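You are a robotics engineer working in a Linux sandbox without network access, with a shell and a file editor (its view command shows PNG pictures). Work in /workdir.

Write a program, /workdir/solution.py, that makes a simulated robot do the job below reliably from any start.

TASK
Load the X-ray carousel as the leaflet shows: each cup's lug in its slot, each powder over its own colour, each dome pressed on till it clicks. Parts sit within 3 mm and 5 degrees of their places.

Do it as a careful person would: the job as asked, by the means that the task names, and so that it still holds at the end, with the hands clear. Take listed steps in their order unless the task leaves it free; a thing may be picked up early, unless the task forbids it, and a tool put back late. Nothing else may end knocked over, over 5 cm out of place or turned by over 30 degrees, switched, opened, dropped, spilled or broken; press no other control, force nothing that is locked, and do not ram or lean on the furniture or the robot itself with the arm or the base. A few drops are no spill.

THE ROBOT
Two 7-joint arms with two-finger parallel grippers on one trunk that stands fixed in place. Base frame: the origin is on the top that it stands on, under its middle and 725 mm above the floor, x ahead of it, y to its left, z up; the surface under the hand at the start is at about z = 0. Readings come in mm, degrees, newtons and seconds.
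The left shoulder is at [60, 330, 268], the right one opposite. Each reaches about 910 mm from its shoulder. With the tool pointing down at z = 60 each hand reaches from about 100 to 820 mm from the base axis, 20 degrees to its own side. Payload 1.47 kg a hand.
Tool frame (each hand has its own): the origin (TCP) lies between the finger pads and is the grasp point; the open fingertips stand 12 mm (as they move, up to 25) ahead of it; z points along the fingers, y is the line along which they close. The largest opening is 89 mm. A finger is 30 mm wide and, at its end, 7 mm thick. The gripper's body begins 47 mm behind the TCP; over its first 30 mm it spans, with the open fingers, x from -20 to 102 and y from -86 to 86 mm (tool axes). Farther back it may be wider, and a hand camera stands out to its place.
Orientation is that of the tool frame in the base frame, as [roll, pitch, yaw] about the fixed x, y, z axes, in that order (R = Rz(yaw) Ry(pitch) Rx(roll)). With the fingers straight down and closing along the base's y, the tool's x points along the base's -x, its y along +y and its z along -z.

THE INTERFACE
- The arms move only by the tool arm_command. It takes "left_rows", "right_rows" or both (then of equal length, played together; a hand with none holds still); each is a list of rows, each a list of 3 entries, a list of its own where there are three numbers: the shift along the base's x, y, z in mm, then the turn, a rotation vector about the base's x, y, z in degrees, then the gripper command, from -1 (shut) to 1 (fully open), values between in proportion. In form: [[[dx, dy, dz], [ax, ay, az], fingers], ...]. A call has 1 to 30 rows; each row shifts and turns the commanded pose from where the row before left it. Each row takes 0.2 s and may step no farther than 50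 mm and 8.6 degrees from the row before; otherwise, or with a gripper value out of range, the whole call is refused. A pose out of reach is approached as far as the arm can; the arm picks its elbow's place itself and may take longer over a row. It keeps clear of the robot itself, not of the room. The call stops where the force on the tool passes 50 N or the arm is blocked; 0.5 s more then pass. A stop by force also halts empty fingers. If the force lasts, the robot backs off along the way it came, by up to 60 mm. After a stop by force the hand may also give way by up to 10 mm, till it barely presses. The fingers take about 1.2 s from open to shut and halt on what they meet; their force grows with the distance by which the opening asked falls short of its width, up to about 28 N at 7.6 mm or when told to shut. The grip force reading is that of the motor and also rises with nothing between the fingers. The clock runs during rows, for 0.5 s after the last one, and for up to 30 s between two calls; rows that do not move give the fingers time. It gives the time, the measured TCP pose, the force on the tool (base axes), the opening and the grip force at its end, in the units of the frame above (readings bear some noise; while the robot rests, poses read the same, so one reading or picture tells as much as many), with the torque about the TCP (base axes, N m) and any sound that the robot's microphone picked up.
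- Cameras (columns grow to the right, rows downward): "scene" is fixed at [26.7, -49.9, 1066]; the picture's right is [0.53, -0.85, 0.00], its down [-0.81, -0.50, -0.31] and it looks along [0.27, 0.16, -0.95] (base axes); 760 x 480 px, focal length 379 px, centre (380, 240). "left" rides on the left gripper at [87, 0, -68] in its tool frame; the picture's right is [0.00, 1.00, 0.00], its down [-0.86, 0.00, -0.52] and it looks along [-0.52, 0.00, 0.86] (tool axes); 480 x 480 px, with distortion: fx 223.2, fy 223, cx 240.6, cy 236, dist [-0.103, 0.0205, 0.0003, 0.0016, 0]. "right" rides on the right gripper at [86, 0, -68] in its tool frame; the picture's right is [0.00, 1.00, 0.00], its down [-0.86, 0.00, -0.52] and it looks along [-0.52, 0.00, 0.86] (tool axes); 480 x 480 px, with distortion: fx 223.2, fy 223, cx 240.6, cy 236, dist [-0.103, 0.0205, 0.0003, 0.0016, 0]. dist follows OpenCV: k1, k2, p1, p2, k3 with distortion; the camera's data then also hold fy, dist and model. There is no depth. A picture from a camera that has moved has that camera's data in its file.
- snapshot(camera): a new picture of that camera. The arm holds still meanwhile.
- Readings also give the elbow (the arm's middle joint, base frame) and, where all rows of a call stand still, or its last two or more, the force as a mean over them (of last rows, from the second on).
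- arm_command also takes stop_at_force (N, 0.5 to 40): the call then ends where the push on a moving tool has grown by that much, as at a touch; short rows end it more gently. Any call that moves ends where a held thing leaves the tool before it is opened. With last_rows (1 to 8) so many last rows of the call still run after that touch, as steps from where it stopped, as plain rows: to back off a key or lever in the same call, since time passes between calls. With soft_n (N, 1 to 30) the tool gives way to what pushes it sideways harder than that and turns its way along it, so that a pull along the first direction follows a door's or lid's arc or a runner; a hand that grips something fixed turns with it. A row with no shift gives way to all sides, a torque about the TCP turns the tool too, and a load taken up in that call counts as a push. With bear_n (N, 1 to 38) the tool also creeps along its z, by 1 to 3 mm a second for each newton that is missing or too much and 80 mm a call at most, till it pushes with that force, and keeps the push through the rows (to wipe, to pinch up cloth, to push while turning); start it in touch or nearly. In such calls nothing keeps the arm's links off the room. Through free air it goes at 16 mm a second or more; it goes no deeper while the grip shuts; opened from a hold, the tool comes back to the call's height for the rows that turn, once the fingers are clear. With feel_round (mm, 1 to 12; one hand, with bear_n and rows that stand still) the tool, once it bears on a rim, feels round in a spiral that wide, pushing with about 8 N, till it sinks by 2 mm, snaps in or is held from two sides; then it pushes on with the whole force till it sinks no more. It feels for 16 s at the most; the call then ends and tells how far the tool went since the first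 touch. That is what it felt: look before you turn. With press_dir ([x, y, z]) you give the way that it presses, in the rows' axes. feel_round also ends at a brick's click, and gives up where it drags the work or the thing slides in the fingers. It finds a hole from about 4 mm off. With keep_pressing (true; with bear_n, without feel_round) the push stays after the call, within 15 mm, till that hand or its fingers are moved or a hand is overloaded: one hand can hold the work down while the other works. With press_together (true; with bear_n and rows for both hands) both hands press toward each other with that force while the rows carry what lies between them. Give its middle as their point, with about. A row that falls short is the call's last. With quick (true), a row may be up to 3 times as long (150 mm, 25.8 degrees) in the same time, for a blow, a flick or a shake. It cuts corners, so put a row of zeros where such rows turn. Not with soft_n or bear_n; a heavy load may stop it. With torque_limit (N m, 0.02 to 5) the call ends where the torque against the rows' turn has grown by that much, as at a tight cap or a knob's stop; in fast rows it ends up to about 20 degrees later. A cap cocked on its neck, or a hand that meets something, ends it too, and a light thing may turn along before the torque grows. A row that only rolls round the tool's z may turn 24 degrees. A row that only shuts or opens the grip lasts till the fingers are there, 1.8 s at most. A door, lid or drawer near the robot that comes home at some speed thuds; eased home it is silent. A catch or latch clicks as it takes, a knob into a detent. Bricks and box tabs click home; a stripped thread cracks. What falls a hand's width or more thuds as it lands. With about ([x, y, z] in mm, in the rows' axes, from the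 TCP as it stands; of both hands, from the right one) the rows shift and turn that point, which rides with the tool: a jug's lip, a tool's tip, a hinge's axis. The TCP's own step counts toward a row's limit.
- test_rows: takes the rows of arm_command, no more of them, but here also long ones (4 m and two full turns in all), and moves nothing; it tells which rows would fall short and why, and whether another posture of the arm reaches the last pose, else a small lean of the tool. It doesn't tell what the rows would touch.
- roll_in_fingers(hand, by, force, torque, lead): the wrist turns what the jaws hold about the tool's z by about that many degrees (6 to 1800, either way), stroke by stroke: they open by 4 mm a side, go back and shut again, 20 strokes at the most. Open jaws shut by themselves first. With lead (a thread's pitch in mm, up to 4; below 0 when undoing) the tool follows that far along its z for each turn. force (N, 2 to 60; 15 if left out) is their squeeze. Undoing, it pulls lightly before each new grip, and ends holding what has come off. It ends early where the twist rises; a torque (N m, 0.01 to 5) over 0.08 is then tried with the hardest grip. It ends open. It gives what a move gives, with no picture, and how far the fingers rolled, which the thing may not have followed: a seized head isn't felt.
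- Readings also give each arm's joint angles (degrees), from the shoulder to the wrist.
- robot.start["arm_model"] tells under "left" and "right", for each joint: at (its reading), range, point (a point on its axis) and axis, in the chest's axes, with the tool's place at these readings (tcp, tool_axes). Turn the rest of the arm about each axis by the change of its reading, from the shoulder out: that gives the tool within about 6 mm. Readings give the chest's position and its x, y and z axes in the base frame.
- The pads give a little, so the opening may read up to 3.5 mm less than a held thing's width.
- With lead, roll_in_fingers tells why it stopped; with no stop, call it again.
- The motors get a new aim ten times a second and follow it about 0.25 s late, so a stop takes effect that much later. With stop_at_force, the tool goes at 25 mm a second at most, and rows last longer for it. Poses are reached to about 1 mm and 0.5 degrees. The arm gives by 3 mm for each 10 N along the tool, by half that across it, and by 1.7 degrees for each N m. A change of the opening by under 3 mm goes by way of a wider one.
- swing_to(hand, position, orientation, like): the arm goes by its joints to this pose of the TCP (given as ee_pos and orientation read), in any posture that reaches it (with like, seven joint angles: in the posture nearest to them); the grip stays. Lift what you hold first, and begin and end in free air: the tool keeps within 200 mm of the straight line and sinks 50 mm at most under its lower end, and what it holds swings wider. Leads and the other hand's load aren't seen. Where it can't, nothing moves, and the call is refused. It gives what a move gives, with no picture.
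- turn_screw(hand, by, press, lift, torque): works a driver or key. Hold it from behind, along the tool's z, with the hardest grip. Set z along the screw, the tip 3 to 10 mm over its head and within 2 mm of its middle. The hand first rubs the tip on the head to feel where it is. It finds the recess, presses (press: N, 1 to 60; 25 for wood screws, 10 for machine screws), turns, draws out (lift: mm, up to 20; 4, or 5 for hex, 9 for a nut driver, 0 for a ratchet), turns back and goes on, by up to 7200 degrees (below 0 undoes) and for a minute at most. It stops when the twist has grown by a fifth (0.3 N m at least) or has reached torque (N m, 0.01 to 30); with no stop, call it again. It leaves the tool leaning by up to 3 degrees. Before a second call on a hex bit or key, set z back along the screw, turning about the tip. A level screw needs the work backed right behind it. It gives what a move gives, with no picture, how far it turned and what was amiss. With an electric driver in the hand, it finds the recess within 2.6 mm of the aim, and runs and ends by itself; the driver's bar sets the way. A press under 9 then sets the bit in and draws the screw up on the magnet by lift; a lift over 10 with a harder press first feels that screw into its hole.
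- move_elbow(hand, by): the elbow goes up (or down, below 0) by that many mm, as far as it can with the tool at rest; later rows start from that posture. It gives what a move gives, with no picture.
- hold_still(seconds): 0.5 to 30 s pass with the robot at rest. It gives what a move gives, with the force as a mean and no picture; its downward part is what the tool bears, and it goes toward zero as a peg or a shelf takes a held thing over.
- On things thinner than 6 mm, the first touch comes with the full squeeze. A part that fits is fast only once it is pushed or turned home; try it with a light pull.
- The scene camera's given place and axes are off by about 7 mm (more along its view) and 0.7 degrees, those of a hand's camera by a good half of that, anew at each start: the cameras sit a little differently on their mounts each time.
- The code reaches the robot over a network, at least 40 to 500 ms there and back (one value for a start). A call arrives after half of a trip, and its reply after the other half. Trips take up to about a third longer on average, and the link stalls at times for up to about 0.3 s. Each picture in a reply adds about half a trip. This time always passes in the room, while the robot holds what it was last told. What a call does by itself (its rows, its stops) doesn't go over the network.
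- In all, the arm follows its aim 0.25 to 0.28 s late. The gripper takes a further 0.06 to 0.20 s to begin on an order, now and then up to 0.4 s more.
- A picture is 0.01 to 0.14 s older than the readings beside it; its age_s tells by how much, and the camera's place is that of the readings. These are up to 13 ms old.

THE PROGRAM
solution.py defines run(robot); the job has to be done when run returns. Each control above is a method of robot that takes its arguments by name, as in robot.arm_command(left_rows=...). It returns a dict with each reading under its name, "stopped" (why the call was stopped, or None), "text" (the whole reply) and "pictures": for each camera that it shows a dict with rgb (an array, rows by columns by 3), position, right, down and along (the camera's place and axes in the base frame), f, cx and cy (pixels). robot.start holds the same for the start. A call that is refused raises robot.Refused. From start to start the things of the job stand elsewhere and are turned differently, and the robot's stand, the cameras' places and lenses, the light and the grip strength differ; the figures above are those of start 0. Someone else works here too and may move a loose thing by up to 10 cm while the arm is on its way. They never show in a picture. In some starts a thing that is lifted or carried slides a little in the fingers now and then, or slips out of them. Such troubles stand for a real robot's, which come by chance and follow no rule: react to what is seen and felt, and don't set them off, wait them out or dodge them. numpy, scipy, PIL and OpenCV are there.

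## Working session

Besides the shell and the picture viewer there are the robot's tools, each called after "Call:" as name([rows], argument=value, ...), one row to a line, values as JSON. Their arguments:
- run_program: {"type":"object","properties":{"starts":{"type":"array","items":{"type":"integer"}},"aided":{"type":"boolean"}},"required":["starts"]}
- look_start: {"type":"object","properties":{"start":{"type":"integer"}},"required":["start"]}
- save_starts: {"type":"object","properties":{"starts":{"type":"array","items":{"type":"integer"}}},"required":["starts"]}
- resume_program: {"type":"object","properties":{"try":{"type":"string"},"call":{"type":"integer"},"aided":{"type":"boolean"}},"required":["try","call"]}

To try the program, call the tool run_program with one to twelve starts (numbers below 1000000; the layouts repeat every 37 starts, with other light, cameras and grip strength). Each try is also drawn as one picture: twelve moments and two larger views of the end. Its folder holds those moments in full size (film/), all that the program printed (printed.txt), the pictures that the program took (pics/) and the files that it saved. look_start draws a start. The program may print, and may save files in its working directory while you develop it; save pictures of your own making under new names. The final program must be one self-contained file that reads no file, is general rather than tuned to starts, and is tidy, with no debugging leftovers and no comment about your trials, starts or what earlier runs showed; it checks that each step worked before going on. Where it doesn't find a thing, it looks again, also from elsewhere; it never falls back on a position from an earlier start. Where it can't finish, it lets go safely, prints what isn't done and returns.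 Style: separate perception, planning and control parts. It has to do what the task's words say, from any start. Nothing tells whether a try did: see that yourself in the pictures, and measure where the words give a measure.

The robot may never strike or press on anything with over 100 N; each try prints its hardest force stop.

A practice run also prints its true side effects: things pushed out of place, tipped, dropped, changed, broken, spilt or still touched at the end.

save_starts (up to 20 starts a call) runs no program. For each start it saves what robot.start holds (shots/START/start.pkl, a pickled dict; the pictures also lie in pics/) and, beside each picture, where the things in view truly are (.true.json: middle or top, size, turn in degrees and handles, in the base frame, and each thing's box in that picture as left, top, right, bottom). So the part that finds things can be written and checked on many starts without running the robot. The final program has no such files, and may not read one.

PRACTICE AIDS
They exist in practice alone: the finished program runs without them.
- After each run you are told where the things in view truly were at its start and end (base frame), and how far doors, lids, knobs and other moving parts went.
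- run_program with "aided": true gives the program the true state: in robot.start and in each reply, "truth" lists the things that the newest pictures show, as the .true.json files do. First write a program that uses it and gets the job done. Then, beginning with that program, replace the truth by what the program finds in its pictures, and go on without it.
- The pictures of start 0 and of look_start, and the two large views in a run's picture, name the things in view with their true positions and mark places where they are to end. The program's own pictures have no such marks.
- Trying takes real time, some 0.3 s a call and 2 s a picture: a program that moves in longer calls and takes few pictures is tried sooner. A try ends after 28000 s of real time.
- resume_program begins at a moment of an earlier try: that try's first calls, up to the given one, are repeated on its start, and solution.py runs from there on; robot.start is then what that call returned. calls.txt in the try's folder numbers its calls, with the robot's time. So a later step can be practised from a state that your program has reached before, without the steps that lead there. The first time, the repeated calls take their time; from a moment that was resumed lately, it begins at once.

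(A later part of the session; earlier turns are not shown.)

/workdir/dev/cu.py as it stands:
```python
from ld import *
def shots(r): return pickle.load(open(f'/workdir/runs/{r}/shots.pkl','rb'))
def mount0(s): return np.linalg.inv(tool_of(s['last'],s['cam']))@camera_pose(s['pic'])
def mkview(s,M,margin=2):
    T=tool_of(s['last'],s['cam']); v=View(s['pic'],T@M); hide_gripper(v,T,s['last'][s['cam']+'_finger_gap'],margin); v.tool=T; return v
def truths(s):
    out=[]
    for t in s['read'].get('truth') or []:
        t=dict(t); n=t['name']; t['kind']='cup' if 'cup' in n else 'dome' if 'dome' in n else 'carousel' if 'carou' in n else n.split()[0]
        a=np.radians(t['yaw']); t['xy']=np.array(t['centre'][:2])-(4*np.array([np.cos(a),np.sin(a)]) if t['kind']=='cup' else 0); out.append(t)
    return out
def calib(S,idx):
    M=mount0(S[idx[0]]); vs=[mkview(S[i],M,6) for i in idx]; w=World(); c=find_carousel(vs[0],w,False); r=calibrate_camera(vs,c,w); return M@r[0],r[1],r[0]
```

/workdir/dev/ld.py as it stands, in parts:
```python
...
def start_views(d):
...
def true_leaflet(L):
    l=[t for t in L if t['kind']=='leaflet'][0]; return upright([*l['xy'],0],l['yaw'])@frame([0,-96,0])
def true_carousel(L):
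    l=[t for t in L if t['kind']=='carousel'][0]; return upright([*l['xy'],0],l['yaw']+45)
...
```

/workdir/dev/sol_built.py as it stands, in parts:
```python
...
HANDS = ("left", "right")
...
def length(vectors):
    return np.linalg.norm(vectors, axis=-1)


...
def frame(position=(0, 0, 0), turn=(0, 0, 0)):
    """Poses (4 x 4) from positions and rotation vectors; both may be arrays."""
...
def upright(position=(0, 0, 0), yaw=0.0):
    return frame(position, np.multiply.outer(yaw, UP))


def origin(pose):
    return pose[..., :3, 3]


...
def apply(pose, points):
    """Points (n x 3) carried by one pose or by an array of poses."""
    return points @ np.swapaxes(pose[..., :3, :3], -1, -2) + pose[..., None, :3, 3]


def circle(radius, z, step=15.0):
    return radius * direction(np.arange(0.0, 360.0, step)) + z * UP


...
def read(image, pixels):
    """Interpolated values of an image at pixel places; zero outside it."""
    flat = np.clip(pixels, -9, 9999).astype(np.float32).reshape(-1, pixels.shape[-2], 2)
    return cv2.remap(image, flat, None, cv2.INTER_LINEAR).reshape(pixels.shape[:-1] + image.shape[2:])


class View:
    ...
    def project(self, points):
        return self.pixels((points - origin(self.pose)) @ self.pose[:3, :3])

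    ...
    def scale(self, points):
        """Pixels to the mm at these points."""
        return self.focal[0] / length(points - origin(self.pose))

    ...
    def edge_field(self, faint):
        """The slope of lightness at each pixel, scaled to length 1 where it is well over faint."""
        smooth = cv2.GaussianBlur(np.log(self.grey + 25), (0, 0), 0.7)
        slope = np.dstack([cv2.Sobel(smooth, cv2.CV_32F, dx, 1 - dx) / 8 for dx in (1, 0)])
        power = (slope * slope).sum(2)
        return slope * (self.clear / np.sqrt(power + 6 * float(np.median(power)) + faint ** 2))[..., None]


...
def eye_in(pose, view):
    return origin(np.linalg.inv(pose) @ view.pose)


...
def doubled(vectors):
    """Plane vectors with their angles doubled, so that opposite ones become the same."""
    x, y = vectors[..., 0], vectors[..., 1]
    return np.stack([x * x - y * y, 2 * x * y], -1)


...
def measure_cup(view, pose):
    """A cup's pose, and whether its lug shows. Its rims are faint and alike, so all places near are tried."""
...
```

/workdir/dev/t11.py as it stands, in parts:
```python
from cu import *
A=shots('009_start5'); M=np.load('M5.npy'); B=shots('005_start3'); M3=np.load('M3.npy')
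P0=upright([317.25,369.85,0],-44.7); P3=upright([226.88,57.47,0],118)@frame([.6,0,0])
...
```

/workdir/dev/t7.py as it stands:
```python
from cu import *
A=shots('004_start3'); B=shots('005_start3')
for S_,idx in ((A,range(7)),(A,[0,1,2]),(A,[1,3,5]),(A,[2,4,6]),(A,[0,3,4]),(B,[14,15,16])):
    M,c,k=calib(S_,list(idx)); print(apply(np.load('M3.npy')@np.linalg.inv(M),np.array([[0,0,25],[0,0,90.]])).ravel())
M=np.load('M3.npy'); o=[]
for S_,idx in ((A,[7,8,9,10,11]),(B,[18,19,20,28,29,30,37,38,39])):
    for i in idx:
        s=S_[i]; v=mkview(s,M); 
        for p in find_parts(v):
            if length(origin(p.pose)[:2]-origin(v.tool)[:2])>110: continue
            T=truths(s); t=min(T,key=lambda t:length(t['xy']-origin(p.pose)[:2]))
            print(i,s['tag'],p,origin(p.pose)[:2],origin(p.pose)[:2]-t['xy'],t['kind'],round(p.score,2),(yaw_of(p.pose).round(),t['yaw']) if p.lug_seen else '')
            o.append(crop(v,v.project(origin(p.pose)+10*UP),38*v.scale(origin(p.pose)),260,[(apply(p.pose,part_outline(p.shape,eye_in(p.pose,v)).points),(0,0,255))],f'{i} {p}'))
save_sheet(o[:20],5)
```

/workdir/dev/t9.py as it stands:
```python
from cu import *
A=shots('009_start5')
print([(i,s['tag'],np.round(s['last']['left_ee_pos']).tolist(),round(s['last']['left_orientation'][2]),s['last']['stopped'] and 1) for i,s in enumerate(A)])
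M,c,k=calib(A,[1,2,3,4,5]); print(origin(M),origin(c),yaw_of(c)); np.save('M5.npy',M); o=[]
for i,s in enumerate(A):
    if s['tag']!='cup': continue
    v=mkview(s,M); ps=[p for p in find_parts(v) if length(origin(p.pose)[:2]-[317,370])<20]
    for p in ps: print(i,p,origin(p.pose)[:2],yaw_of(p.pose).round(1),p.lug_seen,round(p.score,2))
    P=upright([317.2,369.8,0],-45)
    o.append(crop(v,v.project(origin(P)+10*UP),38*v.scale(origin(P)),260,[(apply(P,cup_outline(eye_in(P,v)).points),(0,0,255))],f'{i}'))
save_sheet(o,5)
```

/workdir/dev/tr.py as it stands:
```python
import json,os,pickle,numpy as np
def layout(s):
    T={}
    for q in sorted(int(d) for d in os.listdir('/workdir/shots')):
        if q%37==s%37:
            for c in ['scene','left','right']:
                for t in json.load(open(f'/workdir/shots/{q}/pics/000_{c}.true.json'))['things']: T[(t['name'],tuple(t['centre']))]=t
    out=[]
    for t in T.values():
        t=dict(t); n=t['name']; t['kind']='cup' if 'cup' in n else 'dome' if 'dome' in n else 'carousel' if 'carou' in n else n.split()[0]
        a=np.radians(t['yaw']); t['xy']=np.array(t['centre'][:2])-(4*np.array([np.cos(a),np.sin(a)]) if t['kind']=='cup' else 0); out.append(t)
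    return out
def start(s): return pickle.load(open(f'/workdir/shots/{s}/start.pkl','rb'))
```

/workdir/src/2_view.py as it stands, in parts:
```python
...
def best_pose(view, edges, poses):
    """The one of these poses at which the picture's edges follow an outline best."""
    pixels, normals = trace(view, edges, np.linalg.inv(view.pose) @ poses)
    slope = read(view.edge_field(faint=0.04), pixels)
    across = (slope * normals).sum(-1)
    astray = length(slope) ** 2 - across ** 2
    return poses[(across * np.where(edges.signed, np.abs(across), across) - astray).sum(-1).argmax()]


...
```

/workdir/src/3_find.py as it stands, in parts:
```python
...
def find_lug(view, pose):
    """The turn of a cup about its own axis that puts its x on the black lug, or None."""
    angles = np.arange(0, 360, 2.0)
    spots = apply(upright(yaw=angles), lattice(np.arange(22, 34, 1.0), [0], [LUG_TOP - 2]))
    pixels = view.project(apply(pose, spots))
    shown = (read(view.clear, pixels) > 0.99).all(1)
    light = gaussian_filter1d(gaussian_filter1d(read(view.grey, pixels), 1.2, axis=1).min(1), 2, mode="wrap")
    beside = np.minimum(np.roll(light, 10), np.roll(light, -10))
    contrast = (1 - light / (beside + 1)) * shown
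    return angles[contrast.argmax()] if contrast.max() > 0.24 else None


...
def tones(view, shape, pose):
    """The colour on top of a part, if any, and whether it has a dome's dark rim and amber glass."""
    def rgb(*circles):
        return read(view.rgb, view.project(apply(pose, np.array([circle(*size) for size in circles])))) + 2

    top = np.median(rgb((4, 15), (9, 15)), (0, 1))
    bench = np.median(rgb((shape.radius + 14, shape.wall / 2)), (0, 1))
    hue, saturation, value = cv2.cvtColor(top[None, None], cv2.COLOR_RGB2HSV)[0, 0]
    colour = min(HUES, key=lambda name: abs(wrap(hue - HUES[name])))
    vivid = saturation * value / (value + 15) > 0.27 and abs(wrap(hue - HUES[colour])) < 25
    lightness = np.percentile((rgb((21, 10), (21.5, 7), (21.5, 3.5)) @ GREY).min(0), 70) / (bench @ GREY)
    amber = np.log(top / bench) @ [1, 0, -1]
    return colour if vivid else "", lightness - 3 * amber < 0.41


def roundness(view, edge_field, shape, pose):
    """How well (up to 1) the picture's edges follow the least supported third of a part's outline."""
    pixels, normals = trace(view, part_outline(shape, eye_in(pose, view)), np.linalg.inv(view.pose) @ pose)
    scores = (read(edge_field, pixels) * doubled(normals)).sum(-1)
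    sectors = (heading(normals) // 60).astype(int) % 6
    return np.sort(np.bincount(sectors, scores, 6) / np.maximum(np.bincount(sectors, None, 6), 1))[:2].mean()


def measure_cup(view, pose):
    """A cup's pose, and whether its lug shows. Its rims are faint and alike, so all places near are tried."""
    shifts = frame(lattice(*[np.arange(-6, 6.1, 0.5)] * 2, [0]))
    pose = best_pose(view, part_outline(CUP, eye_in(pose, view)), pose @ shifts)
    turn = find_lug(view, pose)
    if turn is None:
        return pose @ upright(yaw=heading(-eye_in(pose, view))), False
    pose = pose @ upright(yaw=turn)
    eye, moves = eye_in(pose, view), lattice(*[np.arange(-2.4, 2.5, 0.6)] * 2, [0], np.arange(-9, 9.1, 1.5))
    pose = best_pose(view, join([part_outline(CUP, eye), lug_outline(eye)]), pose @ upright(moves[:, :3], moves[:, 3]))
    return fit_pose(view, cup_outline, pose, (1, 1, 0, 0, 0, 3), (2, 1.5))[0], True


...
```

```bash
cd /workdir; sed -i 's/    across = (slope \* normals).sum(-1)$/    across = (slope * normals).sum(-1) * edges.channel.sum(1)/' src/2_view.py; sed -i "s/The one of these poses at which the picture's edges follow an outline best/The one of these poses at which the picture's edges follow a colourless outline best/" src/2_view.py; sed -i 's/np.arange(-6, 6.1, 0.5)\] \* 2/np.arange(-11, 11.1, 0.55)] * 2/' src/3_find.py
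cd dev; python3 t9.py | tail -n +3; python3 t7.py | grep cup; (OMP_NUM_THREADS=1 python3 t2.py 0 20 & sleep 2; OMP_NUM_THREADS=1 python3 t2.py 20 40; wait); python3 t2b.py
```

```text
7 cup [317.32 369.34] -44.1 True 0.75
8 cup [317.1  369.36] -43.8 True 0.69
9 cup [317.48 369.96] -44.9 True 0.52
10 cup [317.54 369.39] -44.7 True 0.49
11 cup [317.58 369.71] -44.5 True 0.73
12 cup [317.45 369.65] -44.6 True 0.58
13 cup [317.5  369.89] -44.7 True 0.57
14 cup [317.34 369.54] -44.6 True 0.58
15 cup [317.72 369.85] -45.0 True 0.7
16 cup [317.73 369.87] -45.5 True 0.72
17 cup [317.61 369.34] -88.0 False 0.82
18 cup [318.05 370.  ] -87.4 False 0.65
20 cup [317.66 369.81] -43.8 False 0.71
18 cup cup [125.57  23.09] [1.36 0.1 ] cup 0.61 
18 cup cup [226.56  58.45] [-0.31  0.98] cup 0.44 (np.float64(118.0), 118.0)
19 cup cup [226.98  58.34] [0.1  0.88] cup 0.63 (np.float64(119.0), 118.0)
19 cup cup [125.74  23.47] [1.53 0.47] cup 0.53 (np.float64(-143.0), -93.0)
20 cupheld cup [125.62  23.1 ] [1.41 0.11] cup 0.55 (np.float64(-141.0), -93.0)
scene cup true 109 false 0 miss 22 missfull 15
   T score [0.21 0.23 0.28 0.41] err [11.33 21.77 32.83]
   lug none 23 [ 1.13  3.27  4.9  11.61]
scene dome true 104 false 1 miss 14 missfull 6
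   T score [0.24 0.58 0.7  0.82] err [12.   23.99 44.56]
   F score [0.22]
scene pow true 114 false 1 miss 12 missfull 7
   T score [0.13 0.16 0.31 0.59] err [10.76 25.34 46.5 ]
   F score [0.36]
hand cup true 130 false 3 miss 17 missfull 3
   T score [0.2  0.25 0.31 0.5 ] err [ 4.33  8.06 18.18]
   F score [0.67 0.32 0.26]
   lug none 24 [ 0.96  3.04  4.03 21.5 ]
hand dome true 131 false 0 miss 9 missfull 1
   T score [0.29 0.52 0.7  0.84] err [ 4.48  8.51 17.91]
hand pow true 132 false 3 miss 14 missfull 3
   T score [0.18 0.35 0.44 0.68] err [ 5.16  8.73 15.6 ]
   F score [0.28 0.27 0.26]
dt [0.93 2.25]
```

```bash
cd /workdir; python3 - <<'EOF'
s=open('src/3_find.py').read()
s=s.replace("    return angles[contrast.argmax()] if contrast.max() > 0.24 else None","    needed = np.interp(view.scale(origin(pose)), [0.5, 1.0], [0.24, 0.38])\n    return angles[contrast.argmax()] if contrast.max() > needed else None")
open('src/3_find.py','w').write(s)
EOF
cd dev; cat > t12.py <<'EOF'
from cu import *
A=shots('009_start5'); M=np.load('M5.npy'); B=shots('005_start3'); M3=np.load('M3.npy')
P0=upright([317.25,369.85,0],-44.7); P3=upright([226.88,57.47,0],118)@frame([.6,0,0]);PD=frame([467.2,-182.7,0]); A4=shots('004_start3')
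D=[(mkview(s,M),P0,CUP) for s in A if s['tag']=='cup']+[(mkview(B[i],M3),P3,CUP) for i in (18,19)]+[(mkview(s,M3),PD,DOME) for s in (B[37],B[38],A4[10],A4[11])]
for view,pose,shape in D:
    def rgb(*circles): return read(view.rgb, view.project(apply(pose, np.array([circle(*size) for size in circles])))) + 2
    top = np.median(rgb((4, 15), (9, 15)), (0, 1)); bench = np.median(rgb((shape.radius + 14, shape.wall / 2)), (0, 1))
    lightness = np.percentile((rgb((21, 10), (21.5, 7), (21.5, 3.5)) @ GREY).min(0), 70) / (bench @ GREY); amber = np.log(top / bench) @ [1, 0, -1]
    e=rim(eye_in(pose,view),21.5,7,(.3,1)); w=np.median(read(view.grey,view.project(apply(pose,e.points))))/(bench@GREY)
    print(shape.name,round(lightness,2),round(amber,3),round(lightness-3*amber,2),'wall',round(w,2),round(roundness(view,doubled(view.edge_field(.008)),shape,pose),2))
EOF
python3 t12.py;python3 t7.py | grep cup
```

```text
cup 0.79 0.054 0.62 wall 0.73 0.63
cup 0.89 0.043 0.76 wall 0.95 0.65
cup 0.79 0.027 0.71 wall 0.71 0.39
cup 0.83 0.008 0.81 wall 0.86 0.41
cup 0.72 0.018 0.66 wall 0.64 0.64
cup 0.75 0.003 0.74 wall 0.73 0.56
cup 0.58 0.012 0.54 wall 0.48 0.52
cup 0.69 0.011 0.66 wall 0.59 0.53
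cup 0.67 0.017 0.62 wall 0.5 0.62
cup 0.78 0.038 0.67 wall 0.55 0.58
cup 0.72 0.022 0.65 wall 0.5 0.79
cup 0.72 0.059 0.54 wall 0.61 0.29
cup 0.6 0.048 0.46 wall 0.52 0.6
cup 0.86 0.042 0.73 wall 0.72 0.57
cup 0.79 0.056 0.62 wall 0.73 0.4
cup 0.82 0.069 0.61 wall 0.84 0.56
dome 0.53 0.083 0.28 wall 0.23 0.75
dome 0.63 0.089 0.37 wall 0.23 0.57
dome 0.52 0.092 0.25 wall 0.26 0.47
dome 0.59 0.061 0.41 wall 0.26 0.46
18 cup cup [125.57  23.09] [1.36 0.1 ] cup 0.61 
18 cup cup [226.56  58.45] [-0.31  0.98] cup 0.44 (np.float64(118.0), 118.0)
19 cup cup [226.98  58.34] [0.1  0.88] cup 0.63 (np.float64(119.0), 118.0)
19 cup cup [125.5   23.44] [1.29 0.45] cup 0.58 
20 cupheld cup [125.99  23.75] [1.78 0.75] cup 0.55 
```

```bash
cd /workdir/dev; cat > t13.py <<'EOF'
exec(open('t12.py').read().split('for view,pose,shape in D')[0])
import itertools
def F(view,pose,shape):
    def rgb(*circles): return read(view.rgb, view.project(apply(pose, np.array([circle(*size) for size in circles])))) + 2
    top = np.median(rgb((4, 15), (9, 15)), (0, 1)); bench = np.median(rgb((shape.radius + 14, shape.wall / 2)), (0, 1))
    r=(rgb((21, 10), (21.5, 7), (21.5, 3.5)) @ GREY).min(0)/ (bench @ GREY); amber = np.log(top / bench) @ [1, 0, -1]
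    return [np.percentile(r,70),np.percentile(r,25),r.mean(),amber,np.log(top/bench).mean()]
X=[F(*d) for d in D]; Y=[d[2] is DOME for d in D]; n=len(X)
rows=[r for r in pickle.load(open(f'/tmp/t4_0.pkl','rb'))+pickle.load(open(f'/tmp/t4_20.pkl','rb')) if r['shape']==r['lab']!='powder' and r['sec']>.2 and r['shown']>.9]
for (s,c),g in itertools.groupby(rows,lambda r:(r['s'],r['c'])):
    v=start_views(start(s))[c]; seen=set()
    for r in sorted(g,key=lambda r:-r['sec']):
        if tuple(r['t']['centre']) in seen: continue
        seen.add(tuple(r['t']['centre'])); sh=CUP if r['lab']=='cup' else DOME
        X.append(F(v,measure_cup(v,r['pose'])[0] if sh is CUP else r['pose'],sh)); Y.append(sh is DOME)
X=np.array(X);Y=np.array(Y)
for w in ([1,0,0,-3,0],[0,1,0,-3,0],[0,0,1,-3,0],[0,0,1,-2,0],[0,0,1,-2,.2],[0,1,0,-2,.2],[0,1,0,-1,0]):
    z=X@w; print(w,'cup',np.sort(z[~Y])[:4],'dome',np.sort(z[Y])[-4:],'close',z[:n][~Y[:n]].min().round(2),z[:n][Y[:n]].max().round(2))
EOF
python3 t13.py
```

```text
[1, 0, 0, -3, 0] cup [0.41 0.44 0.44 0.46] dome [0.45 0.47 0.54 0.57] close 0.46 0.41
[0, 1, 0, -3, 0] cup [0.31 0.34 0.34 0.34] dome [0.21 0.21 0.22 0.33] close 0.36 0.06
[0, 0, 1, -3, 0] cup [0.4  0.4  0.41 0.41] dome [0.31 0.36 0.37 0.43] close 0.47 0.22
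[0, 0, 1, -2, 0] cup [0.45 0.47 0.47 0.49] dome [0.39 0.45 0.45 0.53] close 0.52 0.28
[0, 0, 1, -2, 0.2] cup [0.39 0.4  0.43 0.44] dome [0.34 0.4  0.4  0.49] close 0.53 0.21
[0, 1, 0, -2, 0.2] cup [0.33 0.35 0.35 0.36] dome [0.25 0.25 0.26 0.38] close 0.41 0.04
[0, 1, 0, -1, 0] cup [0.39 0.42 0.44 0.44] dome [0.37 0.39 0.4  0.52] close 0.44 0.18
```

```bash
cd /workdir; sed -i 's/@ GREY).min(0), 70) \/ (bench @ GREY)/@ GREY).min(0), 25) \/ (bench @ GREY)/; s/lightness - 3 \* amber < 0.41/lightness - 3 * amber < 0.27/' src/3_find.py; cd dev; cat > g7.py <<'EOF'
from ld import *
o=[]
for s in range(37):
    L=layout(s); b=[t for t in L if t['kind']=='box']; lf=true_leaflet(L)
    P=np.array([[*t['xy'],0] for t in L if t['kind'] not in('box','leaflet','carousel')])
    c=origin(np.linalg.inv(lf)@true_carousel(L)); d=start(s)
    r=[s,*c[:2],*[d[h+'_joint angles'][k] for h in HANDS for k in (2,4,6)]]
    if b:
        q=apply(np.linalg.inv(upright([*b[0]['xy'],0],b[0]['yaw'])),P); r+=[length(np.maximum(abs(q[:,:2])-[107.5,61],0)).min(),b[0]['xy'][0]-P[:,0].max(),b[0]['xy'][0]-apply(lf,np.array([[210,193,0],[-210,193,0.]]))[:,0].max(),b[0]['xy'][0]-lf[0,3]]
    print(np.round(r).astype(int))
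print([j['range'] for j in start(0)['arm_model']['left']['joints']] if 'joints' in start(0)['arm_model']['left'] else start(0)['arm_model']['left'])
EOF
python3 g7.py
```

```text
[   0  -29 -253   29   11  146    7   -2 -138   78  122  -29  178]
[   1   11 -259  -38  -25 -143   13   -1 -142]
[   2  -45 -180  -14   -4 -153  -50  -27 -138   95  131  -48  163]
[   3   67 -267  -12   -2 -150  -40  -28 -139  186  233  -36  168]
[   4   76 -164    8   -1 -128   45   14  144]
[   5  -12 -189   16    5  149    4    0 -129  278  245  -46  167]
[   6  -16 -161   -2    0   92    4    0 -130]
[   7   85 -175    6   -1 -138   48  -26 -165]
[   8  107 -124   13   -2 -139   22    9  140  275  239   -4  196]
[   9 -105 -263   14   -2 -139   19   11  141]
[  10  -90 -239   -3   -1   92   11   -2 -139]
[  11  -15 -252    0    0  118   24   -4 -146]
[  12  -69 -185   14   -3 -136   20    8  139]
[  13  167 -312   22    6  155    4    0 -129]
[  14   58 -271    6    2  142    6   -2 -137  237  233   -6  191]
[  15   48 -213   24    8  140    6   -2 -136  203  251  -62  167]
[  16   84 -176   24   14  148   10   -2 -137]
[  17   71 -268  -32  -23 -148    3    0 -138]
[  18   -3 -186   39   12  152   12   -2 -138]
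[  19  -65 -165   28   12  149    4   -1 -133  264  266    2  202]
[  20  -35 -304   20    7  156   21   -7 -139  113  139  -40  167]
[  21  -28 -205  -44  -27 -138    1    0 -141  178  226  -46  167]
[  22  103 -194   60   15  151   12   -1 -142]
[  23  144 -288   15   -2 -141   36   15  147]
[  24  -59 -180   -1    0   92    5   -1 -140]
[  25  -36 -222   30   13  148    4   -1 -134]
[  26  -30 -150   12   -2 -137   -1    0   91   75  130   14  211]
[  27   20 -183   14   -3 -136   13    5  140  149  198   -9  191]
[  28   87 -276   -1    0 -141  -67  -35 -156]
[  29  -14 -170   49   12  152   12   -2 -139  195  211  -29  182]
[  30   98 -214   27   11  140   10   -2 -138]
[  31 -108 -137   10   -2 -139   43   13  148]
[  32    0 -144   38   14  144   10   -2 -138]
[  33  -57 -271   27   12  142    4    0 -132  223  275  -17  190]
[  34   66 -259  -32  -23 -148   10   -1 -140]
[  35 -172 -295  -15   -5 -154  -51  -21 -139]
[  36  -13 -270   22    7  153    5    0 -130  198  215  -49  171]
{'at': [-59.28, -23.62, 28.64, 119.72, 11.2, 81.45, 145.61], 'range': [[-175.0, 175.0], [-116.0, 118.0], [-175.0, 175.0], [-3.0, 181.0], [-175.0, 175.0], [-95.0, 178.0], [-175.0, 175.0]], 'point': [[60.0, 330.0, 0.0], [60.0, 330.0, 0.0], [0.0, 229.1, 268.5], [43.2, 252.5, 287.0], [340.6, 437.7, 311.2], [340.6, 437.7, 311.2], [403.3, 480.7, 214.2]], 'axis': [[0.0, 0.0, -1.0], [-0.8596, 0.5109, 0.0], [0.2047, 0.3444, -0.9162], [-0.5301, 0.8259, 0.192], [-0.8161, -0.5584, 0.1488], [-0.5647, 0.8253, 0.0], [0.0, 0.0, 1.0]], 'slides': [False, False, False, False, False, False, False], 'tcp': [403.3, 480.7, 64.4], 'tool_axes': [[-1.0, 0.0001, 0.0], [0.0001, 1.0, 0.0], [0.0, 0.0, -1.0]]}
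```

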